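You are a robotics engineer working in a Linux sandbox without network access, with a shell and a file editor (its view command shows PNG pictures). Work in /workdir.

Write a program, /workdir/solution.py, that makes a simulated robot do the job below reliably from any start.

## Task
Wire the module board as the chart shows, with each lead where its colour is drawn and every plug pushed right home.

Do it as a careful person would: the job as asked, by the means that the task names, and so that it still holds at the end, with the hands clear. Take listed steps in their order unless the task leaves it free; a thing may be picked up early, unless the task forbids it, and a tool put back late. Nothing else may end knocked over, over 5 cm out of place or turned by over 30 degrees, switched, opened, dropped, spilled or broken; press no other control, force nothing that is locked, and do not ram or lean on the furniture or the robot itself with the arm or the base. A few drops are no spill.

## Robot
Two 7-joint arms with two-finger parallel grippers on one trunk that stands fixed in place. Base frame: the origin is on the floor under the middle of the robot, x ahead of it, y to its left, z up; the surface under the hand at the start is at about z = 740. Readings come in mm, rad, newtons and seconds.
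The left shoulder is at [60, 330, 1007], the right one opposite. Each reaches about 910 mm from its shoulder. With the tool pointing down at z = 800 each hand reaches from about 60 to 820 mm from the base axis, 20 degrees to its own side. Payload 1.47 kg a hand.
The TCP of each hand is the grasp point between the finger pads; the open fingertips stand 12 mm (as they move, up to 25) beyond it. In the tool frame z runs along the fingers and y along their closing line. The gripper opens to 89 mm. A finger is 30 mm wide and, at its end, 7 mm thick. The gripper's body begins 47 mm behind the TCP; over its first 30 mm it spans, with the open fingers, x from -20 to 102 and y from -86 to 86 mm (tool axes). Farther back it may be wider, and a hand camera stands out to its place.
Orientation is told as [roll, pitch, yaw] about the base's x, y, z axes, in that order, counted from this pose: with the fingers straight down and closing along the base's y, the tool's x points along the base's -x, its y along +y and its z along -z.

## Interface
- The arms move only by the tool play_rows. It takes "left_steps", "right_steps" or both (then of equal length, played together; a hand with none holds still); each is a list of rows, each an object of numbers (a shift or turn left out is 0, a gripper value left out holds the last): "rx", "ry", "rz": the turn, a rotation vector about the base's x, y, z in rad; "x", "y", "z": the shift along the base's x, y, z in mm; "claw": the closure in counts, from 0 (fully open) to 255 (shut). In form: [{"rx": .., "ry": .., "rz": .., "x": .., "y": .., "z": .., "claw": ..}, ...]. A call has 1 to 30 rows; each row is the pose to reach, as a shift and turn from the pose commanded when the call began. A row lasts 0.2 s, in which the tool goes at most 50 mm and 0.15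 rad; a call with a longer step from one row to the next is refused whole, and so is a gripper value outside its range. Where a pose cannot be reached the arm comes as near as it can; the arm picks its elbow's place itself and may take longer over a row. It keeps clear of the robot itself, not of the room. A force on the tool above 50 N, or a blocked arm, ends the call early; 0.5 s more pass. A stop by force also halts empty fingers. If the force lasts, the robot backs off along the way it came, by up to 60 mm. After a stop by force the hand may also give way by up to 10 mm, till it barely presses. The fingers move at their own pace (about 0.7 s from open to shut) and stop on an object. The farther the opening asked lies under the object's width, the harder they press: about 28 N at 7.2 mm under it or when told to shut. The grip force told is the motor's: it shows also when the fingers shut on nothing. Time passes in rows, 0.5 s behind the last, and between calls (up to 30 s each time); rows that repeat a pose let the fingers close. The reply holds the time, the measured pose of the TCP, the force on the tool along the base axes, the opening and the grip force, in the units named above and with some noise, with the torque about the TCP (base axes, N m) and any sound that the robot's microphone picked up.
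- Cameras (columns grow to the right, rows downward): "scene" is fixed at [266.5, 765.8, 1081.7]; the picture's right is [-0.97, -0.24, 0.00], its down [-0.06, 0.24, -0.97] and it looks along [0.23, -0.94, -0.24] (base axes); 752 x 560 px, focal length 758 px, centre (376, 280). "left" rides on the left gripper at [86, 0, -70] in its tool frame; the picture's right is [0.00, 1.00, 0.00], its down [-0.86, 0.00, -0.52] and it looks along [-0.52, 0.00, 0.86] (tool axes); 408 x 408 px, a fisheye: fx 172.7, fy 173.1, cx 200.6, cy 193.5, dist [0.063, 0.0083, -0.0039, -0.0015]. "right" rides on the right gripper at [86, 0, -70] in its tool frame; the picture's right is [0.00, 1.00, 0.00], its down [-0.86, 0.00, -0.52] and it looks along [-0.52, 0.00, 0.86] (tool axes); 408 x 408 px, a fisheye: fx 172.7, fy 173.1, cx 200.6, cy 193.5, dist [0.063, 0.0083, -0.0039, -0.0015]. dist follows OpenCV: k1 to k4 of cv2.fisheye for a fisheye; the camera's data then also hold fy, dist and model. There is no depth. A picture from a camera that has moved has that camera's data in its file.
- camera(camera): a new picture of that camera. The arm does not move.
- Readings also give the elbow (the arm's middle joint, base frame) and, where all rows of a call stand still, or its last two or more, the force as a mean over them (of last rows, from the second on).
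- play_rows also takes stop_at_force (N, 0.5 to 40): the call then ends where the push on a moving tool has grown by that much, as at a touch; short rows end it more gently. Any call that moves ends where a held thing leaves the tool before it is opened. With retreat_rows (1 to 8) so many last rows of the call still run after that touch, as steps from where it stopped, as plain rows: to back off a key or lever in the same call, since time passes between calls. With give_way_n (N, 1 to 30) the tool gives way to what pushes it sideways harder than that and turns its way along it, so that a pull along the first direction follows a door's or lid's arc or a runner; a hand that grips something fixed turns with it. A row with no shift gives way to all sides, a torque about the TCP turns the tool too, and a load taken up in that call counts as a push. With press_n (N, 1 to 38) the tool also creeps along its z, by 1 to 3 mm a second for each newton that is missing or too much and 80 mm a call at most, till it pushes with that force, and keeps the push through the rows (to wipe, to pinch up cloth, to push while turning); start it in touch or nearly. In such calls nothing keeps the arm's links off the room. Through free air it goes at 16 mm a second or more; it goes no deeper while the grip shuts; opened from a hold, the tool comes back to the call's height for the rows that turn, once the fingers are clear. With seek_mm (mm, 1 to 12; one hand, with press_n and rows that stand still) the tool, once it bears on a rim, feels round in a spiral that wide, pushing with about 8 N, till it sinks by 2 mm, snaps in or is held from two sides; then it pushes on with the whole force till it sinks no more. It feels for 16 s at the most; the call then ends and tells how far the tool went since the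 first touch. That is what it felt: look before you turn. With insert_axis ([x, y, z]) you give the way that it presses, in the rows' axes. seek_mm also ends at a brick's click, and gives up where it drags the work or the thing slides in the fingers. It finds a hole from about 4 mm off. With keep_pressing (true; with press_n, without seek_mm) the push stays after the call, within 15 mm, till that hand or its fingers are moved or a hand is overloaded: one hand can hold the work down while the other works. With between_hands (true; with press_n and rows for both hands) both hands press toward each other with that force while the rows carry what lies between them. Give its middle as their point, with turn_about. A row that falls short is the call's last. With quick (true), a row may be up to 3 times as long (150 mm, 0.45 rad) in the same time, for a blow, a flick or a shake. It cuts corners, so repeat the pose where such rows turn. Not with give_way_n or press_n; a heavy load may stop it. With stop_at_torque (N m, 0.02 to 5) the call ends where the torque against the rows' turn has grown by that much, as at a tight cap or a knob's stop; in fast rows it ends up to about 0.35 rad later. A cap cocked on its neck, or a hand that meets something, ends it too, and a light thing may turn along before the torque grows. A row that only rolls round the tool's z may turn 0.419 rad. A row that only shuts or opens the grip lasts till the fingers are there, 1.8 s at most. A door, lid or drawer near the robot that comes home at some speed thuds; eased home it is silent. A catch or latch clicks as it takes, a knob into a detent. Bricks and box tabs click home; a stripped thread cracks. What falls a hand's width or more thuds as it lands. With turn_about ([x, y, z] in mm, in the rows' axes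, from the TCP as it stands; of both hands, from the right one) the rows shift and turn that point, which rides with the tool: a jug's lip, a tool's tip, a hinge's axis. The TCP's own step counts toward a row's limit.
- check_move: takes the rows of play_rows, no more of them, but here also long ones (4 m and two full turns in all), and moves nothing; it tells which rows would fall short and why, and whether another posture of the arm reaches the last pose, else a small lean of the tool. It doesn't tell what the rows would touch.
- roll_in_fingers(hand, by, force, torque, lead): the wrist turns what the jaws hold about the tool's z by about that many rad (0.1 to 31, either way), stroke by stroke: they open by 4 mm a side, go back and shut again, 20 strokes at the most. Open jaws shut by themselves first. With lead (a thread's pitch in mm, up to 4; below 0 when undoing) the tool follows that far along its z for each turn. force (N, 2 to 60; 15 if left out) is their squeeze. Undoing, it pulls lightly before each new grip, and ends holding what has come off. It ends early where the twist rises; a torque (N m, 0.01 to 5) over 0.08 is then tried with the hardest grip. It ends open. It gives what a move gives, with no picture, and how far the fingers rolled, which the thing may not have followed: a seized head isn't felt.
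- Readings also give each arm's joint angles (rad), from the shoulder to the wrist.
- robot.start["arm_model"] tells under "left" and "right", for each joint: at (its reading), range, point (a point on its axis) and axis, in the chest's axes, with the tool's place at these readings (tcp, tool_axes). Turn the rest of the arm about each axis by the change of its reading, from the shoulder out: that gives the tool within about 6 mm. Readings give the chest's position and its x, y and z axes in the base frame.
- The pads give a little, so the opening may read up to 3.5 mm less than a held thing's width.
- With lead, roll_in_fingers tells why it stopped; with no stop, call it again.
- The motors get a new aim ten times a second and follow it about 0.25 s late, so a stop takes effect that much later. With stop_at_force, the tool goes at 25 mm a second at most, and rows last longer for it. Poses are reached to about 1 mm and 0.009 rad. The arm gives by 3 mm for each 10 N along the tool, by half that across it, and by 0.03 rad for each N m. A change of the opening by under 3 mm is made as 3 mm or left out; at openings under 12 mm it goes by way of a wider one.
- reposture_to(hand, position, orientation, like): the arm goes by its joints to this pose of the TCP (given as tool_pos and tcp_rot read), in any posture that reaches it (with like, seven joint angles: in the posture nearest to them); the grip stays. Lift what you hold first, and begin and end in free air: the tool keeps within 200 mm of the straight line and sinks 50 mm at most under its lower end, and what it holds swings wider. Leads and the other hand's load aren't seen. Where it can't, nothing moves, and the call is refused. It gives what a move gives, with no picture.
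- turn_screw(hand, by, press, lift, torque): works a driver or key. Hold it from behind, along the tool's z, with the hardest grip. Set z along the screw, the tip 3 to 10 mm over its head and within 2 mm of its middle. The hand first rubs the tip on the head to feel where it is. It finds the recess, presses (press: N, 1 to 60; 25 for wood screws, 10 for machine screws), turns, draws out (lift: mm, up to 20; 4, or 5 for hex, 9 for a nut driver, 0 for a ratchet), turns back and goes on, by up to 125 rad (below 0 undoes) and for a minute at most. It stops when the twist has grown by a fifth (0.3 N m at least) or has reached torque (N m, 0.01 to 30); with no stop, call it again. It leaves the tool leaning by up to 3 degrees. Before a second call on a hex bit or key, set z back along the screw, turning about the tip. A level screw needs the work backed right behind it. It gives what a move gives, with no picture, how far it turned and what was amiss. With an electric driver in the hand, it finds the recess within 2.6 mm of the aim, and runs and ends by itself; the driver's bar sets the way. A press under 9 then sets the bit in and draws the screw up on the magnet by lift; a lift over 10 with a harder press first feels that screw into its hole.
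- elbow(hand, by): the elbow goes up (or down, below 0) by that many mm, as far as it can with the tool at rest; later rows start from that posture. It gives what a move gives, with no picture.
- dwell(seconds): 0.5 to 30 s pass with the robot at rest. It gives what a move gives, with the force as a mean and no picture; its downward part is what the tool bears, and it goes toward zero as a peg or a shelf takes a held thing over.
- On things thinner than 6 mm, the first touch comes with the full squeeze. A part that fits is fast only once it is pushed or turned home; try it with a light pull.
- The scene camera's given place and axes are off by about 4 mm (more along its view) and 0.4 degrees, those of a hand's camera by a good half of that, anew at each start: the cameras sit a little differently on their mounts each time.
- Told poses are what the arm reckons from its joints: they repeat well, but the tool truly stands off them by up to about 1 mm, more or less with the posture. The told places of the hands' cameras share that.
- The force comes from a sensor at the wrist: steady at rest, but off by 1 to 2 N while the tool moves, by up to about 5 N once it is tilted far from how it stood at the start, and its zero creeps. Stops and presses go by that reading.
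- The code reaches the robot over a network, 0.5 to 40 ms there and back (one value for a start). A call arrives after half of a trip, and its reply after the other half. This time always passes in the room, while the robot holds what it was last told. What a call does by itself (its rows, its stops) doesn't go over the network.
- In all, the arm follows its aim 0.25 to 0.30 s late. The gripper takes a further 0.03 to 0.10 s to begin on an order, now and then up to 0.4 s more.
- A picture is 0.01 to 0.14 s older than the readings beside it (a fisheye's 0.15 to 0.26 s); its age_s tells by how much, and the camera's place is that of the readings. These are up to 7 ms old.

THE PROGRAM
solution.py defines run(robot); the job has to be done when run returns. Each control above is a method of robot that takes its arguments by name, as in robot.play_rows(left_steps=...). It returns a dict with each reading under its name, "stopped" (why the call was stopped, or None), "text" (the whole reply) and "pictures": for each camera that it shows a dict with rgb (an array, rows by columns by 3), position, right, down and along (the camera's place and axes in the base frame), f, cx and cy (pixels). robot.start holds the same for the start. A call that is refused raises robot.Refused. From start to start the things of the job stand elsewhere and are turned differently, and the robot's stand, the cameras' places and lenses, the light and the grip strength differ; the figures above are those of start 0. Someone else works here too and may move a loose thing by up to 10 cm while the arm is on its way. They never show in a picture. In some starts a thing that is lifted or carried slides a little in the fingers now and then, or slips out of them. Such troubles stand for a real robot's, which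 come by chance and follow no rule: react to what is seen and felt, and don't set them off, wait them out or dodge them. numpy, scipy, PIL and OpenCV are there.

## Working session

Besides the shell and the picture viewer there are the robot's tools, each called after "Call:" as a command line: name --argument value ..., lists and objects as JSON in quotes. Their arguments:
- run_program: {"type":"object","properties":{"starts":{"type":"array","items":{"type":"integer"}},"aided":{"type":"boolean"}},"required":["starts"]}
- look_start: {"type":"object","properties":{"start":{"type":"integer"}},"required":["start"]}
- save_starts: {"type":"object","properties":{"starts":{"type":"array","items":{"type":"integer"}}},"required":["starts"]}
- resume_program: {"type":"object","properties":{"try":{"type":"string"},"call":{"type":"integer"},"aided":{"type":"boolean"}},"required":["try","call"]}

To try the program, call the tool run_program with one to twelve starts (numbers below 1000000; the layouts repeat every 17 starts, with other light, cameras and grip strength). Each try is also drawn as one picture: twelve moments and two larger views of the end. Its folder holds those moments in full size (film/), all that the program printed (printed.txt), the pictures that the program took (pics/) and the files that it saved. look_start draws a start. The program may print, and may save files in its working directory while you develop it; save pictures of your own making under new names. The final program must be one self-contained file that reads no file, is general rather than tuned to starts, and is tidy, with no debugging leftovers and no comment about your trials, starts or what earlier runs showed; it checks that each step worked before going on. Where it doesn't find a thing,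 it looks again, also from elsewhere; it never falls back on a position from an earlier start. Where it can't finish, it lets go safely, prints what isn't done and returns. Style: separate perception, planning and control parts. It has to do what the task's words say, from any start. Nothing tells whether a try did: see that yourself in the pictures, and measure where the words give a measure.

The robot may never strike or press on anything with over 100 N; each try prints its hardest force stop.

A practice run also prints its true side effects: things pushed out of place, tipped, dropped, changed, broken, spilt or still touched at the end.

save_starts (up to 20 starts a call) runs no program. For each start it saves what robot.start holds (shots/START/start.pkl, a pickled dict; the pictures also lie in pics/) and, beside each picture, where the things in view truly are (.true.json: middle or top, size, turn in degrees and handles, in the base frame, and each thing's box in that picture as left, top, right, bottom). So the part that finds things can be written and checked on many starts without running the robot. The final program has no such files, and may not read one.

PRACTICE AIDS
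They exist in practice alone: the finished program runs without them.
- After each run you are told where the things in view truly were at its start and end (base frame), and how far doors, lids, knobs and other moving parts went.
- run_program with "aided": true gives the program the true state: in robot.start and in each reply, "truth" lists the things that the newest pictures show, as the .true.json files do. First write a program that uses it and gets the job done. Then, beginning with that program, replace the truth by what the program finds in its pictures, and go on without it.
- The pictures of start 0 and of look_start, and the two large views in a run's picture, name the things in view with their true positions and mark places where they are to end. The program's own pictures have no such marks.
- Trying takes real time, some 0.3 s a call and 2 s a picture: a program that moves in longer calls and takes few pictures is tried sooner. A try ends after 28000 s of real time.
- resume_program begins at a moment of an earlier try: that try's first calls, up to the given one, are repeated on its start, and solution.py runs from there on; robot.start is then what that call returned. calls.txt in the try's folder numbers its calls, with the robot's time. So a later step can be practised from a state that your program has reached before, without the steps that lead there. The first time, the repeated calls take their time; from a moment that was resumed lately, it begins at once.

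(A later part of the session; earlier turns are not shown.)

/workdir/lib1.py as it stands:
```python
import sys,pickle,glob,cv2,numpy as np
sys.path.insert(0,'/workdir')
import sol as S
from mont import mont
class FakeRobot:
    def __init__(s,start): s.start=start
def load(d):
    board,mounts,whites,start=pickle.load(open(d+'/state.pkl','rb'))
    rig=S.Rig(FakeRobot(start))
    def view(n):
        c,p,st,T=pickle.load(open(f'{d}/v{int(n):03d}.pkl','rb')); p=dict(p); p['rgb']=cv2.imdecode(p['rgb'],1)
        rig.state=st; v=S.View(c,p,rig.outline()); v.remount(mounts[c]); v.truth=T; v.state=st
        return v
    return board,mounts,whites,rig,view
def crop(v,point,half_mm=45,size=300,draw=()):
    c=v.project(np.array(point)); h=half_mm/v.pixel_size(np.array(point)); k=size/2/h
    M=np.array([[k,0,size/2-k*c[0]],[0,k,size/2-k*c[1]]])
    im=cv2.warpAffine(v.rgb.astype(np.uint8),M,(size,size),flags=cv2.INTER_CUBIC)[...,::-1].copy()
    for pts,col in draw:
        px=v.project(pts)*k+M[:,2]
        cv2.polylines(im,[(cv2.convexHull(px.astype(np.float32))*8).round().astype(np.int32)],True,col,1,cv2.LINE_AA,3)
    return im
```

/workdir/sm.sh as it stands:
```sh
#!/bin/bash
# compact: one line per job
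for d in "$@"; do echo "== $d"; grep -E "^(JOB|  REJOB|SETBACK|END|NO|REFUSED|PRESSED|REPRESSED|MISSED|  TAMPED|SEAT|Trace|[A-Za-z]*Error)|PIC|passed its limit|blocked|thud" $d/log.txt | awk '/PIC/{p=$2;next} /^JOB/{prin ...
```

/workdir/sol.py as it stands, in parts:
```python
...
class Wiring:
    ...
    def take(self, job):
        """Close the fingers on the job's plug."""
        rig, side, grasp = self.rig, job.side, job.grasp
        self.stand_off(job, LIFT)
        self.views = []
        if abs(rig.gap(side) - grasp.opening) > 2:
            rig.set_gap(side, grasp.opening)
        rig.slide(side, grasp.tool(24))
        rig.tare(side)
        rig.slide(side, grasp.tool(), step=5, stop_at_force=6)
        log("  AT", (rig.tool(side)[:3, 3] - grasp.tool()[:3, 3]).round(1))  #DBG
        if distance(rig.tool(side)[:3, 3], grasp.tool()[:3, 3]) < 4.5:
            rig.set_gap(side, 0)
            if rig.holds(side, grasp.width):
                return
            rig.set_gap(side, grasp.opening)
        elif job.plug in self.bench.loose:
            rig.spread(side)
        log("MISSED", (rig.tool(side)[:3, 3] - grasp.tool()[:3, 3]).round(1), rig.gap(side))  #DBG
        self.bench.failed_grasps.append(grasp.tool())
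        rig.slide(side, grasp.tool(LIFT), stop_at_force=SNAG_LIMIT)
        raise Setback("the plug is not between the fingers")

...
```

Call:
run_program --starts '[19,20,21,22,23,24,26,27,30,31,32,33]' --aided true

```text
start 19: the program ran to its end; ended at 820 s after 535 calls; force stops 0; side effects: none; picture: runs/032_start19/film.png
truly, at the start (base frame, mm): red lead middle [382.0, 270.0, 743.0]; red plug middle [485.0, 275.0, 747.0], turned -100.0 degrees; red plug middle [477.0, 230.0, 747.0], turned -100.0 degrees; yellow lead middle [361.0, -34.0, 743.0]; yellow plug middle [462.0, -11.0, 747.0], turned -91.0 degrees; yellow plug middle [462.0, -57.0, 747.0], turned -90.0 degrees; green lead middle [332.0, -157.0, 743.0]; green plug middle [427.0, -119.0, 747.0], turned -81.0 degrees; green plug middle [434.0, -164.0, 747.0], turned -81.0 degrees; black lead middle [370.0, 178.0, 743.0]; black plug middle [472.0, 181.0, 747.0], turned -101.0 degrees; black plug middle [463.0, 136.0, 747.0], turned -101.0 degrees; blue lead middle [406.0, 13.0, 744.0]; blue plug middle [480.0, 84.0, 747.0], turned -59.0 degrees; blue plug middle [504.0, 44.0, 747.0], turned -60.0 degrees; wiring chart middle [822.0, -50.0, 873.0], turned -90.0 degrees
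truly, at the end (base frame, mm): red lead middle [603.0, 212.0, 884.0]; red plug middle [602.0, 270.0, 788.0], turned 59.0 degrees; red plug middle [602.0, 172.0, 788.0], turned -77.0 degrees; yellow lead middle [603.0, 130.0, 813.0]; yellow plug middle [602.0, 222.0, 788.0], turned -165.0 degrees; yellow plug middle [602.0, 74.0, 788.0], turned 87.0 degrees; green lead middle [630.0, -44.0, 874.0]; green plug middle [602.0, -122.0, 788.0], turned 120.0 degrees; green plug middle [602.0, 26.0, 788.0], turned 88.0 degrees; black lead middle [615.0, -117.0, 814.0]; black plug middle [602.0, -170.0, 788.0], turned 178.0 degrees; black plug middle [602.0, -72.0, 788.0], turned 89.0 degrees; blue lead middle [649.0, 48.0, 846.0]; blue plug middle [602.0, 124.0, 788.0], turned 90.0 degrees; blue plug middle [602.0, -24.0, 788.0], turned -89.0 degrees; spacer pillar middle [397.0, 575.0, 762.0], turned -90.0 degrees
The board is wired, with every plug home.

start 20: the program ran to its end; ended at 900 s after 595 calls; force stops 0; side effects: none; picture: runs/032_start20/film.png
truly, at the start (base frame, mm): red lead middle [361.0, 349.0, 743.0]; red plug middle [463.0, 334.0, 747.0], turned -111.0 degrees; red plug middle [447.0, 291.0, 747.0], turned -111.0 degrees; yellow lead middle [354.0, -18.0, 743.0]; yellow plug middle [445.0, 30.0, 747.0], turned -75.0 degrees; yellow plug middle [457.0, -14.0, 747.0], turned -75.0 degrees; green lead middle [407.0, -161.0, 743.0]; green plug middle [498.0, -112.0, 747.0], turned -74.0 degrees; green plug middle [510.0, -156.0, 747.0], turned -74.0 degrees; black lead middle [414.0, 268.0, 743.0]; black plug middle [514.0, 239.0, 747.0], turned -122.0 degrees; black plug middle [490.0, 200.0, 747.0], turned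 -122.0 degrees; blue lead middle [381.0, 140.0, 743.0]; blue plug middle [484.0, 144.0, 747.0], turned -101.0 degrees; blue plug middle [475.0, 99.0, 747.0], turned -101.0 degrees
truly, at the end (base frame, mm): red lead middle [608.0, 261.0, 884.0]; red plug middle [602.0, 320.0, 788.0], turned 60.0 degrees; red plug middle [603.0, 222.0, 788.0], turned -75.0 degrees; yellow lead middle [603.0, 177.0, 813.0]; yellow plug middle [602.0, 272.0, 788.0], turned 178.0 degrees; yellow plug middle [602.0, 124.0, 788.0], turned 105.0 degrees; green lead middle [608.0, -8.0, 812.0]; green plug middle [602.0, -72.0, 788.0], turned 92.0 degrees; green plug middle [602.0, 76.0, 788.0], turned 89.0 degrees; black lead middle [646.0, -74.0, 846.0]; black plug middle [602.0, -22.0, 788.0], turned 120.0 degrees; black plug middle [602.0, -120.0, 788.0], turned 90.0 degrees; blue lead middle [631.0, 104.0, 868.0]; blue plug middle [602.0, 174.0, 788.0], turned -165.0 degrees; blue plug middle [602.0, 26.0, 788.0], turned 89.0 degrees; spacer pillar middle [397.0, 625.0, 762.0], turned -90.0 degrees
The board is wired, with every plug home.

start 21: the program ran to its end; ended at 978 s after 647 calls; force stops 0; side effects: none; picture: runs/032_start21/film.png
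truly, at the start (base frame, mm): red lead middle [377.0, 221.0, 743.0]; red plug middle [468.0, 271.0, 747.0], turned -74.0 degrees; red plug middle [480.0, 227.0, 747.0], turned -74.0 degrees; yellow lead middle [455.0, -105.0, 743.0]; yellow plug middle [533.0, -38.0, 747.0], turned -63.0 degrees; yellow plug middle [555.0, -79.0, 747.0], turned -63.0 degrees; green lead middle [374.0, -147.0, 744.0]; green plug middle [469.0, -106.0, 747.0], turned -80.0 degrees; green plug middle [477.0, -151.0, 747.0], turned -79.0 degrees; black lead middle [429.0, 194.0, 744.0]; black plug middle [530.0, 176.0, 747.0], turned -113.0 degrees; black plug middle [512.0, 134.0, 747.0], turned -113.0 degrees; blue lead middle [462.0, 30.0, 743.0]; blue plug middle [560.0, 60.0, 747.0], turned -86.0 degrees; blue plug middle [563.0, 14.0, 747.0], turned -86.0 degrees
truly, at the end (base frame, mm): red lead middle [660.0, 189.0, 812.0]; red plug middle [652.0, 270.0, 788.0], turned 165.0 degrees; red plug middle [652.0, 172.0, 788.0], turned 106.0 degrees; yellow lead middle [679.0, 147.0, 876.0]; yellow plug middle [652.0, 74.0, 788.0], turned 90.0 degrees; yellow plug middle [652.0, 222.0, 788.0], turned 104.0 degrees; green lead middle [680.0, -48.0, 856.0]; green plug middle [652.0, 26.0, 788.0], turned 91.0 degrees; green plug middle [652.0, -122.0, 788.0], turned 76.0 degrees; black lead middle [665.0, -124.0, 808.0]; black plug middle [652.0, -170.0, 788.0], turned 90.0 degrees; black plug middle [652.0, -72.0, 788.0], turned 90.0 degrees; blue lead middle [652.0, 29.0, 812.0]; blue plug middle [652.0, 123.0, 788.0], turned 178.0 degrees; blue plug middle [652.0, -24.0, 788.0], turned 90.0 degrees; spacer pillar middle [447.0, 575.0, 762.0], turned -90.0 degrees
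The board is wired, with every plug home.

start 22: the program ran to its end; ended at 991 s after 649 calls; force stops 0; side effects: none; picture: runs/032_start22/film.png
truly, at the start (base frame, mm): red lead middle [419.0, 220.0, 743.0]; red plug middle [515.0, 180.0, 747.0], turned -126.0 degrees; red plug middle [488.0, 143.0, 747.0], turned -126.0 degrees; yellow lead middle [424.0, -142.0, 743.0]; yellow plug middle [527.0, -139.0, 747.0], turned -101.0 degrees; yellow plug middle [518.0, -184.0, 747.0], turned -101.0 degrees; green lead middle [463.0, -281.0, 743.0]; green plug middle [562.0, -255.0, 747.0], turned -88.0 degrees; green plug middle [564.0, -300.0, 747.0], turned -88.0 degrees; black lead middle [430.0, 65.0, 743.0]; black plug middle [532.0, 63.0, 747.0], turned -105.0 degrees; black plug middle [521.0, 18.0, 747.0], turned -105.0 degrees; blue lead middle [415.0, -41.0, 743.0]; blue plug middle [517.0, -28.0, 747.0], turned -95.0 degrees; blue plug middle [513.0, -73.0, 747.0], turned -95.0 degrees
truly, at the end (base frame, mm): red lead middle [690.0, 125.0, 873.0]; red plug middle [652.0, 72.0, 788.0], turned 105.0 degrees; red plug middle [652.0, 170.0, 788.0], turned 76.0 degrees; yellow lead middle [656.0, 21.0, 830.0]; yellow plug middle [652.0, -26.0, 788.0], turned 89.0 degrees; yellow plug middle [652.0, 122.0, 788.0], turned -1.0 degrees; green lead middle [695.0, -147.0, 859.0]; green plug middle [652.0, -222.0, 788.0], turned 105.0 degrees; green plug middle [652.0, -74.0, 788.0], turned 90.0 degrees; black lead middle [665.0, -219.0, 813.0]; black plug middle [652.0, -270.0, 788.0], turned -180.0 degrees; black plug middle [652.0, -172.0, 788.0], turned 89.0 degrees; blue lead middle [652.0, -69.0, 817.0]; blue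 plug middle [652.0, 24.0, 788.0], turned 91.0 degrees; blue plug middle [652.0, -124.0, 788.0], turned 89.0 degrees; spacer pillar middle [447.0, 475.0, 762.0], turned -90.0 degrees
The board is wired, with every plug home.

start 23: the program ran to its end; ended at 2158 s after 1387 calls; force stops 1, the hardest at 50 N; side effects: none; picture: runs/032_start23/film.png
truly, at the start (base frame, mm): red lead middle [371.0, 322.0, 743.0]; red plug middle [474.0, 331.0, 747.0], turned -98.0 degrees; red plug middle [467.0, 285.0, 747.0], turned -98.0 degrees; yellow lead middle [384.0, -25.0, 745.0]; yellow plug middle [480.0, 20.0, 747.0], turned -77.0 degrees; yellow plug middle [484.0, -25.0, 747.0], turned -76.0 degrees; green lead middle [401.0, -92.0, 744.0]; green plug middle [501.0, -112.0, 747.0], turned -114.0 degrees; green plug middle [484.0, -155.0, 747.0], turned -116.0 degrees; black lead middle [378.0, 212.0, 743.0]; black plug middle [481.0, 214.0, 747.0], turned -102.0 degrees; black plug middle [472.0, 169.0, 747.0], turned -102.0 degrees; blue lead middle [409.0, 73.0, 743.0]; blue plug middle [501.0, 120.0, 747.0], turned -76.0 degrees; blue plug middle [512.0, 76.0, 747.0], turned -76.0 degrees; wiring chart middle [828.0, -11.0, 873.0], turned -96.0 degrees
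truly, at the end (base frame, mm): red lead middle [625.0, 273.0, 883.0]; red plug middle [602.0, 222.0, 788.0], turned 105.0 degrees; red plug middle [602.0, 320.0, 788.0], turned 59.0 degrees; yellow lead middle [621.0, 197.0, 862.0]; yellow plug middle [602.0, 124.0, 788.0], turned 75.0 degrees; yellow plug middle [602.0, 272.0, 788.0], turned 29.0 degrees; green lead middle [634.0, 14.0, 813.0]; green plug middle [602.0, -72.0, 788.0], turned 74.0 degrees; green plug middle [602.0, 76.0, 791.0], turned 93.0 degrees; black lead middle [598.0, -102.0, 814.0]; black plug middle [602.0, -23.0, 788.0], turned 180.0 degrees; black plug middle [602.0, -120.0, 788.0], turned 92.0 degrees; blue lead middle [603.0, 77.0, 810.0]; blue plug middle [602.0, 174.0, 788.0], turned -169.0 degrees; blue plug middle [602.0, 26.0, 788.0], turned 90.0 degrees; spacer pillar middle [397.0, 625.0, 762.0], turned -90.0 degrees
The board is wired, with every plug home.

start 24: the program ran to its end; ended at 919 s after 602 calls; force stops 0; side effects: none; picture: runs/032_start24/film.png
truly, at the start (base frame, mm): red lead middle [518.0, 297.0, 743.0]; red plug middle [620.0, 312.0, 747.0], turned -95.0 degrees; red plug middle [617.0, 266.0, 747.0], turned -95.0 degrees; yellow lead middle [460.0, -5.0, 743.0]; yellow plug middle [562.0, 10.0, 747.0], turned -95.0 degrees; yellow plug middle [559.0, -36.0, 747.0], turned -95.0 degrees; green lead middle [512.0, -167.0, 743.0]; green plug middle [598.0, -111.0, 747.0], turned -70.0 degrees; green plug middle [614.0, -154.0, 747.0], turned -70.0 degrees; black lead middle [471.0, 234.0, 743.0]; black plug middle [573.0, 226.0, 747.0], turned -108.0 degrees; black plug middle [559.0, 182.0, 747.0], turned -108.0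 degrees; blue lead middle [482.0, 127.0, 743.0]; blue plug middle [584.0, 115.0, 747.0], turned -110.0 degrees; blue plug middle [568.0, 72.0, 747.0], turned -110.0 degrees; spacer pillar middle [497.0, 625.0, 762.0], turned -90.0 degrees
truly, at the end (base frame, mm): red lead middle [742.0, 276.0, 871.0]; red plug middle [702.0, 222.0, 788.0], turned 105.0 degrees; red plug middle [702.0, 320.0, 788.0], turned 90.0 degrees; yellow lead middle [701.0, 181.0, 814.0]; yellow plug middle [702.0, 124.0, 788.0], turned 74.0 degrees; yellow plug middle [702.0, 272.0, 788.0], turned -1.0 degrees; green lead middle [689.0, -19.0, 816.0]; green plug middle [702.0, 76.0, 788.0], turned 162.0 degrees; green plug middle [702.0, -72.0, 788.0], turned 89.0 degrees; black lead middle [709.0, -40.0, 814.0]; black plug middle [702.0, -22.0, 789.0], turned 91.0 degrees; black plug middle [702.0, -120.0, 788.0], turned 1.0 degrees; blue lead middle [720.0, 99.0, 865.0]; blue plug middle [702.0, 174.0, 788.0], turned 90.0 degrees; blue plug middle [702.0, 26.0, 788.0], turned 90.0 degrees
The board is wired, with every plug home.

start 26: the program ran to its end; ended at 854 s after 579 calls; force stops 0; side effects: none; picture: runs/032_start26/film.png
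truly, at the start (base frame, mm): red lead middle [473.0, 228.0, 743.0]; red plug middle [573.0, 202.0, 747.0], turned -117.0 degrees; red plug middle [552.0, 162.0, 747.0], turned -117.0 degrees; yellow lead middle [474.0, -139.0, 743.0]; yellow plug middle [576.0, -122.0, 747.0], turned -93.0 degrees; yellow plug middle [573.0, -168.0, 747.0], turned -93.0 degrees; green lead middle [401.0, -268.0, 743.0]; green plug middle [493.0, -222.0, 747.0], turned -76.0 degrees; green plug middle [503.0, -267.0, 747.0], turned -76.0 degrees; black lead middle [425.0, 67.0, 743.0]; black plug middle [520.0, 108.0, 747.0], turned -80.0 degrees; black plug middle [528.0, 62.0, 747.0], turned -80.0 degrees; blue lead middle [427.0, -6.0, 743.0]; blue plug middle [529.0, -17.0, 747.0], turned -109.0 degrees; blue plug middle [514.0, -60.0, 747.0], turned -109.0 degrees; spacer pillar middle [447.0, 475.0, 762.0], turned -90.0 degrees
truly, at the end (base frame, mm): red lead middle [691.0, 131.0, 869.0]; red plug middle [652.0, 170.0, 788.0], turned -105.0 degrees; red plug middle [652.0, 72.0, 788.0], turned 105.0 degrees; yellow lead middle [659.0, 35.0, 817.0]; yellow plug middle [652.0, -26.0, 788.0], turned 89.0 degrees; yellow plug middle [652.0, 122.0, 788.0], turned -1.0 degrees; green lead middle [648.0, -172.0, 812.0]; green plug middle [652.0, -222.0, 788.0], turned 60.0 degrees; green plug middle [652.0, -74.0, 788.0], turned 13.0 degrees; black lead middle [701.0, -216.0, 856.0]; black plug middle [652.0, -270.0, 788.0], turned 76.0 degrees; black plug middle [652.0, -172.0, 788.0], turned 89.0 degrees; blue lead middle [674.0, -50.0, 862.0]; blue plug middle [652.0, 24.0, 788.0], turned 89.0 degrees; blue plug middle [652.0, -124.0, 788.0], turned 91.0 degrees; spacer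 pillar middle [447.0, 475.0, 762.0], turned -90.0 degrees
The board is wired, with every plug home.

start 27: the program ran to its end; ended at 1946 s after 1311 calls; force stops 0; side effects: none; picture: runs/032_start27/film.png
truly, at the start (base frame, mm): red lead middle [473.0, 167.0, 743.0]; red plug middle [573.0, 144.0, 747.0], turned -115.0 degrees; red plug middle [554.0, 103.0, 747.0], turned -115.0 degrees; yellow lead middle [476.0, -155.0, 743.0]; yellow plug middle [576.0, -180.0, 747.0], turned -116.0 degrees; yellow plug middle [556.0, -219.0, 747.0], turned -117.0 degrees; green lead middle [456.0, -314.0, 743.0]; green plug middle [557.0, -296.0, 747.0], turned -93.0 degrees; green plug middle [555.0, -342.0, 747.0], turned -93.0 degrees; black lead middle [478.0, -18.0, 743.0]; black plug middle [565.0, 36.0, 747.0], turned -70.0 degrees; black plug middle [581.0, -7.0, 747.0], turned -72.0 degrees; blue lead middle [505.0, -57.0, 745.0]; blue plug middle [613.0, -66.0, 747.0], turned -102.0 degrees; blue plug middle [588.0, -111.0, 747.0], turned -108.0 degrees
truly, at the end (base frame, mm): red lead middle [748.0, 75.0, 864.0]; red plug middle [702.0, 22.0, 788.0], turned 91.0 degrees; red plug middle [702.0, 120.0, 788.0], turned 90.0 degrees; yellow lead middle [739.0, -11.0, 828.0]; yellow plug middle [702.0, -76.0, 789.0], turned 88.0 degrees; yellow plug middle [702.0, 72.0, 788.0], turned 89.0 degrees; green lead middle [751.0, -200.0, 843.0]; green plug middle [702.0, -272.0, 788.0], turned 90.0 degrees; green plug middle [702.0, -124.0, 788.0], turned 0.0 degrees; black lead middle [742.0, -274.0, 870.0]; black plug middle [702.0, -320.0, 788.0], turned 91.0 degrees; black plug middle [702.0, -222.0, 788.0], turned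 73.0 degrees; blue lead middle [703.0, -79.0, 811.0]; blue plug middle [702.0, -26.0, 788.0], turned 90.0 degrees; blue plug middle [702.0, -174.0, 788.0], turned 1.0 degrees; spacer pillar middle [497.0, 425.0, 762.0], turned -90.0 degrees
The board is wired, with every plug home.

start 30: the program ran to its end; ended at 1530 s after 997 calls; force stops 0; side effects: none; picture: runs/032_start30/film.png
truly, at the start (base frame, mm): red lead middle [513.0, 314.0, 743.0]; red plug middle [611.0, 281.0, 747.0], turned -122.0 degrees; red plug middle [586.0, 241.0, 747.0], turned -122.0 degrees; yellow lead middle [490.0, -92.0, 745.0]; yellow plug middle [568.0, -31.0, 747.0], turned -64.0 degrees; yellow plug middle [587.0, -56.0, 747.0], turned -60.0 degrees; green lead middle [502.0, -133.0, 743.0]; green plug middle [608.0, -120.0, 747.0], turned -94.0 degrees; green plug middle [596.0, -165.0, 747.0], turned -93.0 degrees; black lead middle [494.0, 122.0, 743.0]; black plug middle [580.0, 178.0, 747.0], turned -70.0 degrees; black plug middle [596.0, 135.0, 747.0], turned -70.0 degrees; blue lead middle [468.0, 38.0, 743.0]; blue plug middle [562.0, 80.0, 747.0], turned -79.0 degrees; blue plug middle [571.0, 35.0, 747.0], turned -79.0 degrees
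truly, at the end (base frame, mm): red lead middle [742.0, 225.0, 865.0]; red plug middle [702.0, 270.0, 788.0], turned -177.0 degrees; red plug middle [702.0, 172.0, 788.0], turned 120.0 degrees; yellow lead middle [741.0, 134.0, 835.0]; yellow plug middle [702.0, 74.0, 788.0], turned 90.0 degrees; yellow plug middle [702.0, 222.0, 788.0], turned 89.0 degrees; green lead middle [750.0, -51.0, 844.0]; green plug middle [702.0, -122.0, 788.0], turned 89.0 degrees; green plug middle [702.0, 26.0, 788.0], turned -1.0 degrees; black lead middle [741.0, -126.0, 872.0]; black plug middle [702.0, -170.0, 788.0], turned 91.0 degrees; black plug middle [702.0, -72.0, 788.0], turned 75.0 degrees; blue lead middle [703.0, 72.0, 816.0]; blue plug middle [702.0, 124.0, 788.0], turned 91.0 degrees; blue plug middle [702.0, -24.0, 788.0], turned 3.0 degrees; spacer pillar middle [497.0, 575.0, 762.0], turned -90.0 degrees
The board is wired, with every plug home.

start 31: the program ran to its end; ended at 1621 s after 983 calls; force stops 0; side effects: none; picture: runs/032_start31/film.png
truly, at the start (base frame, mm): red lead middle [460.0, 122.0, 743.0]; red plug middle [562.0, 136.0, 747.0], turned -95.0 degrees; red plug middle [558.0, 91.0, 747.0], turned -95.0 degrees; yellow lead middle [415.0, -159.0, 743.0]; yellow plug middle [518.0, -151.0, 747.0], turned -99.0 degrees; yellow plug middle [511.0, -197.0, 747.0], turned -99.0 degrees; green lead middle [377.0, -299.0, 743.0]; green plug middle [477.0, -272.0, 747.0], turned -88.0 degrees; green plug middle [478.0, -318.0, 747.0], turned -88.0 degrees; black lead middle [467.0, 9.0, 743.0]; black plug middle [570.0, 13.0, 747.0], turned -101.0 degrees; black plug middle [561.0, -32.0, 747.0], turned -101.0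 degrees; blue lead middle [460.0, -95.0, 743.0]; blue plug middle [560.0, -72.0, 747.0], turned -90.0 degrees; blue plug middle [560.0, -118.0, 747.0], turned -90.0 degrees; spacer pillar middle [447.0, 425.0, 762.0], turned -90.0 degrees
truly, at the end (base frame, mm): red lead middle [661.0, 40.0, 813.0]; red plug middle [652.0, 120.0, 788.0], turned 177.0 degrees; red plug middle [652.0, 22.0, 788.0], turned 91.0 degrees; yellow lead middle [659.0, -24.0, 820.0]; yellow plug middle [652.0, 72.0, 788.0], turned -90.0 degrees; yellow plug middle [652.0, -76.0, 788.0], turned 74.0 degrees; green lead middle [654.0, -206.0, 812.0]; green plug middle [652.0, -272.0, 788.0], turned 105.0 degrees; green plug middle [652.0, -124.0, 788.0], turned -91.0 degrees; black lead middle [669.0, -275.0, 874.0]; black plug middle [652.0, -320.0, 788.0], turned 180.0 degrees; black plug middle [652.0, -222.0, 788.0], turned 121.0 degrees; blue lead middle [645.0, -84.0, 817.0]; blue plug middle [652.0, -26.0, 788.0], turned 89.0 degrees; blue plug middle [652.0, -174.0, 788.0], turned 104.0 degrees; spacer pillar middle [447.0, 425.0, 762.0], turned -90.0 degrees
The board is wired, with every plug home.

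start 32: the program ran to its end; ended at 1344 s after 861 calls; force stops 0; side effects: none; picture: runs/032_start32/film.png
truly, at the start (base frame, mm): red lead middle [399.0, 180.0, 743.0]; red plug middle [502.0, 174.0, 747.0], turned -106.0 degrees; red plug middle [489.0, 130.0, 747.0], turned -106.0 degrees; yellow lead middle [413.0, -187.0, 743.0]; yellow plug middle [512.0, -156.0, 747.0], turned -85.0 degrees; yellow plug middle [515.0, -202.0, 747.0], turned -85.0 degrees; green lead middle [417.0, -284.0, 743.0]; green plug middle [518.0, -300.0, 747.0], turned -112.0 degrees; green plug middle [501.0, -342.0, 747.0], turned -112.0 degrees; black lead middle [388.0, -44.0, 744.0]; black plug middle [457.0, 25.0, 747.0], turned -58.0 degrees; black plug middle [485.0, -3.0, 747.0], turned -60.0 degrees; blue lead middle [401.0, -85.0, 744.0]; blue plug middle [508.0, -72.0, 747.0], turned -89.0 degrees; blue plug middle [493.0, -118.0, 747.0], turned -95.0 degrees; spacer pillar middle [397.0, 425.0, 762.0], turned -90.0 degrees
truly, at the end (base frame, mm): red lead middle [612.0, 40.0, 812.0]; red plug middle [602.0, 120.0, 788.0], turned 143.0 degrees; red plug middle [602.0, 22.0, 788.0], turned 90.0 degrees; yellow lead middle [607.0, -8.0, 811.0]; yellow plug middle [602.0, -76.0, 788.0], turned 74.0 degrees; yellow plug middle [602.0, 72.0, 788.0], turned 15.0 degrees; green lead middle [647.0, -199.0, 854.0]; green plug middle [602.0, -272.0, 788.0], turned 104.0 degrees; green plug middle [602.0, -124.0, 788.0], turned -1.0 degrees; black lead middle [643.0, -275.0, 870.0]; black plug middle [602.0, -320.0, 788.0], turned 121.0 degrees; black plug middle [602.0, -222.0, 788.0], turned 74.0 degrees; blue lead middle [650.0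, -96.0, 850.0]; blue plug middle [602.0, -174.0, 788.0], turned 164.0 degrees; blue plug middle [602.0, -26.0, 788.0], turned 89.0 degrees; spacer pillar middle [397.0, 425.0, 762.0], turned -90.0 degrees
The board is wired, with every plug home.

start 33: the program ran to its end; ended at 1714 s after 1041 calls; force stops 0; side effects: none; picture: runs/032_start33/film.png
truly, at the start (base frame, mm): red lead middle [407.0, 269.0, 743.0]; red plug middle [507.0, 295.0, 747.0], turned -88.0 degrees; red plug middle [508.0, 249.0, 747.0], turned -88.0 degrees; yellow lead middle [417.0, -66.0, 757.0]; yellow plug middle [514.0, -37.0, 748.0], turned -161.0 degrees; yellow plug middle [516.0, -68.0, 747.0], turned -22.0 degrees; green lead middle [468.0, -166.0, 743.0]; green plug middle [568.0, -146.0, 747.0], turned -92.0 degrees; green plug middle [567.0, -192.0, 747.0], turned -92.0 degrees; black lead middle [463.0, 116.0, 743.0]; black plug middle [544.0, 179.0, 747.0], turned -65.0 degrees; black plug middle [563.0, 138.0, 747.0], turned -65.0 degrees; blue lead middle [415.0, 19.0, 743.0]; blue plug middle [505.0, 76.0, 747.0], turned -66.0 degrees; blue plug middle [512.0, 32.0, 747.0], turned -67.0 degrees; spacer pillar middle [447.0, 575.0, 762.0], turned -90.0 degrees
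truly, at the end (base frame, mm): red lead middle [705.0, 213.0, 855.0]; red plug middle [652.0, 172.0, 788.0], turned 75.0 degrees; red plug middle [652.0, 270.0, 788.0], turned 75.0 degrees; yellow lead middle [655.0, 128.0, 821.0]; yellow plug middle [652.0, 74.0, 788.0], turned -91.0 degrees; yellow plug middle [652.0, 222.0, 789.0], turned 71.0 degrees; green lead middle [698.0, -50.0, 855.0]; green plug middle [652.0, -122.0, 788.0], turned 89.0 degrees; green plug middle [652.0, 26.0, 788.0], turned 17.0 degrees; black lead middle [690.0, -125.0, 872.0]; black plug middle [652.0, -170.0, 788.0], turned 105.0 degrees; black plug middle [652.0, -72.0, 788.0], turned 75.0 degrees; blue lead middle [648.0, 69.0, 816.0]; blue plug middle [652.0, 124.0, 788.0], turned 91.0 degrees; blue plug middle [652.0, -24.0, 788.0], turned 2.0 degrees; spacer pillar middle [447.0, 575.0, 762.0], turned -90.0 degrees
The board is wired, with every plug home.
```

```bash
cd /workdir; cp -r src old/src_032; W=420 ./sm.sh runs/032_start{19,20,21,22,24,26,23,27} | grep -v "|OK T[-0-9.]* [0-9.]*$" | sed 's/NO: EDGES [0-9.]* /EDG/g; s/is not between the fingers/miss/; s/REPRESSED/RP/g; s/True True/TT/g'
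```

```text
== runs/032_start19

#29 t=288 yellow [-128 -70 -29] h-169 p-0 l L30 -> 1 f15 turn3 c3.1 |OK T-0.2 9.4 |NO WAY left [359 155 875] 0
#59 t=718 red [-91 147 -23] h169 p24 l L30 -> 2 f15 turn25 c1.5 |EDGTrue |OK T-0.4 10.1 |END real=917

== runs/032_start20

#19 t=150 blue [-77 -26 -21] h-158 p27 l L22 -> 3 f15 turn-6 c2.3 |OK T2.5 10.0 T-0.0 10.0 |NO WAY left [357 144 875] 0
#34 t=373 green
#63 t=786 green [-103 -140 -24] h-178 p19 r L30 -> 5 f0 turn-2 c0.9 |EDGTrue |OK T-0.1 10.0 |NO WAY left [481 272 810] 1 S6:1/0.55 |END real=967

== runs/032_start21

#24 t=226 red [-173 176 -29] h16 p-0 l L30 -> 2 f15 turn178 c4.6 |PRESSED False True [-2.2 2.3 -0.4] T2.8 9.9 T2.8 9.9 |NO: CURE T0.2 9.9
#61 t=884 yellow [-65 14 -19] h-135 p31 l L30 -> 1 f15 turn-30 c2.2 |EDGTrue |OK T-0.1 9.9 |END real=1092

== runs/032_start22

#19 t=140 blue [-117 -33 -25] h150 p17 r L30 -> 3 f0 turn30 c1.0 |NO: not found |PRESSED False True [0 -0.2 4.6] |NO PLUG in 3 0.0 |SB did not stay in its socket S3:0/0.48 T-8.8 9.6 |RP 3 False False
#28 t=284 blue [10 70 7] h114 p-1 l L-50 -> None f0 [-125 10 -24] turn67 c3.7 |EDGFalse
#47 t=545 yellow [-125 -88 -29] h-11 p-0 r L30 -> 4 f0 turn-169 c4.4 |OK T6.3 9.6 T-0.1 9.6
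#52 t=616 yellow [-68 -7 -19] h-177 p28 l L30 -> 1 f0 turn-3 c1.5 |OK T0.8 10.0 T0.7 10.0
#72 t=898 black [-141 -238 -25] h-151 p19 r L30 -> 9 f0 turn-29 c1.1 |OK T0.1 10.0 S3:1/0.46 |END real=1107

== runs/032_start24

#49 t=580 yellow [-157 1 -29] h171 p-0 l L22 -> 1 f-0 turn8 c3.1 |NO: not found |PRESSED False True [-2.4 -0.5 7.1] T0.2 9.9
#54 t=743 black [-130 126 -29] h-18 p-0 l L30 -> 7 f-0 turn-162 c4.8 |OK T1.0 9.9 T0.6 9.9
#61 t=817 black [-153 -142 -27] h-169 p18 r L30 -> 9 f-0 turn-11 c1.0 |OK T0.3 9.9 |END real=1044

== runs/032_start26

#31 t=305 red
#55 t=612 black [-99 -112 -17] h160 p32 r L30 -> 9 f-15 turn5 c1.7 |PRESSED False True [1.6 -0.6 -4.9] T-0.2 10.5
#65 t=775 yellow [-109 131 -25] h147 p18 l L30 -> 1 f-0 turn33 c1.7 |OK T0.1 9.6 |END real=915

== runs/032_start23

#14 t=75 blue [-90 -24 -29] h14 p-0 l L30 -> 6 f-0 turn166 c3.5 |OK T2.8 9.9 T2.8 10.2 |NO: CURE T0.2 9.9
#26 t=311 green [-101 -213 -29] h-24 p-0 r L30 -> 8 f-15 turn-171 c4.0 |OK T1.6 9.9 T1.4 9.9 |NO: CURE T0.2 9.9
#33 t=440 green [-129 -212 -23] h-159 p13 r L22 -> 5 f-15 turn-36 c2.4 |EDGTrue |PRESSED False True [-0.2 1.4 0.7] T3.5 9.9 T3.4 10.2 |NO: CURE |NO: CURE |NO: CURE T3.2 9.9 T3.3 9.9
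#69 t=1201 red [-110 246 -27] h166 p13 l L30 -> 0 f-30 turn-16 c2.0 |OK T0.1 9.9 T3.1 10.2 T3.3 9.3 |NO: CURE T4.2 6.1 T3.5 9.9 T3.5 9.9 |NO: CURE T2.1 10.2 T3.1 9.0 |NO: CURE |NO: CURE |RP 5 False True T2.7 9.9 T2.8 9.9 |NO: CURE T2.5 10.2 T3.2 9.0 |NO: CURE |NO: CURE |FORCESTOP t=1856.3 rows3 |NO: CURE |NO: not found |RP 5 False True T6.2 10.9 T6.2 9.3 |NO: CURE T0.9 10.2 T1.8 9.0 |RP 5 True Tr

== runs/032_start27

#44 t=503 yellow [-127 -78 -29] h-27 p-0 r L30 -> 4 f0 turn-153 c4.2 |OK T2.5 9.9 T2.7 9.9 |NO: CURE T3.3 9.9 T3.4 9.9 |NO: CURE |NO: CURE |NO: CURE
#67 t=1027 black [-96 -165 -25] h161 p20 r L30 -> 9 f0 turn19 c0.8 |OK T0.2 9.9 T2.8 9.9 T3.1 9.9 |NO: CURE T2.1 9.9 T2.6 10.4 |NO: CURE T3.6 9.9 T3.6 9.9 |NO: CURE T2.5 9.9 T2.5 10.4 |NO: CURE T2.8 9.9 T2.7 9.9 |NO: CURE T2.2 9.9 T2.9 9.9 |NO: CURE |RP 4 False True T2.8 9.9 T3.2 9.9 |NO: CURE T3.2 9.9 T3.2 10.4 |NO: CURE |NO: CURE T3.5 9.9 T3.5 9.9 |NO: CURE T1.1 9.9 T1.3 9.9 |NO: CURE T2.7 9.9 T2.6 10.4 |NO:
```

```bash
cd /workdir; ls; ls runs | tail -30; wc -l src/*.py; cat t22.py; cat sm.sh; cat lg.sh
```

```text
ba0.py
build.py
cam0.py
e1.py
e2.py
e3.py
e30.py
e31.py
e4.py
e5.py
ed.py
lg.sh
lib0.py
lib1.py
log.txt
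mkexp.py
mont.py
old
pf.py
pics
runs
shots
sm.sh
sol.py
solution.py
src
start0
t.py
t1.py
t10.py
t11.py
t12.py
t13.py
t14.py
t15.py
t16.py
t17.py
t18.py
t19.py
t2.py
t20.py
t21.py
t22.py
t23.py
t24.py
t25.py
t3.py
t4.py
t5.py
t6.py
t7.py
t8.py
t9.py
tl.py
v
vw.py
x1.py
x2.py
x3.py
x4.py
x5.py
x6.py
x7.py
x8.py
x9.py
027_start11
027_start12
027_start3
027_start6
027_start7
027_start8
027_start9
028_start0
029_start0
029_start14
029_start15
029_start16
029_start18
029_start4
029_start7
029_start9
030_start16
031_start16
032_start19
032_start20
032_start21
032_start22
032_start23
032_start24
032_start26
032_start27
032_start30
032_start31
032_start32
032_start33
   60 src/dbg.py
  175 src/p1.py
  470 src/p2.py
  490 src/p3.py
  218 src/p4.py
  569 src/p5.py
 1982 total
from lib1 import *
ims=[]
for a in sys.argv[1:]:
    d,n,k=a.split(':'); board,mounts,whites,rig,view=load('runs/'+d); b=S.Bench(board); v=view(n); h=b.home(int(k),0)
    im=crop(v,h[:3,3]+[-20,0,10],110 if v.camera=='scene' else 70,330); cv2.putText(im,a,(2,14),0,.5,(0,255,255)); ims.append(im)
mont(ims,4,'v/m.png',1)
#!/bin/bash
# compact: one line per job
for d in "$@"; do echo "== $d"; grep -E "^(JOB|  REJOB|SETBACK|END|NO|REFUSED|PRESSED|REPRESSED|MISSED|  TAMPED|SEAT|Trace|[A-Za-z]*Error)|PIC|passed its limit|blocked|thud" $d/log.txt | awk '/PIC/{p=$2;next} /^JOB/{printf "\n#%s %s %s",p,$2,$3; job=$0; next} /REJOB/{job=$0;next} {if(job!=""){sub(/^ *(RE)?JOB t=[0-9]* [a-z]*/,"",job); printf "%s",job; job=""}; if(/^SEAT/){if($4!=1||$5<0.6)printf " S%s:%s/%s",$2,$4,$5} else if(/passed its limit|blocked/){printf " |FORCESTOP %s %s",$1,$3} else if(/thud/){printf " |THUD %s",$1} else printf " |%s",$0}' | sed -e 's/  */ /g' -e 's/\[ /[/g' -e 's/\.\([] ]\)/\1/g' -e "s/PRESSED True True \[[^]]*\]/OK/g" -e "s/| TAMPED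 /T/g" -e 's/ d[0-9-]* a-[12] r-*0 o30//' -e 's/lean/L/' -e 's/SETBACK the plug/SB/g'| cut -c1-${W:-260}; echo; done
#!/bin/bash
# lg.sh dir from to : trimmed log between sim times
awk -v a=$2 -v b=$3 '{if(match($0,/t=[0-9.]+/)){t=substr($0,RSTART+2,RLENGTH-2)+0}; if(t>=a&&t<=b)print}' $1/log.txt | grep -v "${4:-XXXX}" | sed -e 's/ q \[[^]]*\]//' -e 's/ el \[[^]]*\]//' -e "s/'insert_axis': \[0, 0, -1\], //" -e 's/the [a-z]* tool went since the first touch:/went/' -e 's/stopped in row [0-9]* ([a-z]* hand):/STOP/' -e 's/; the commanded pose.*//' -e 's/the force on the tool changed by as much as was asked/force/' -e 's/it sank and bears again, or is held from two sides/sank/' -e 's/  */ /g' -e 's/\[ /[/g' -e 's/ \]/]/g' -e 's/ gap / g/' | cut -c1-200
```

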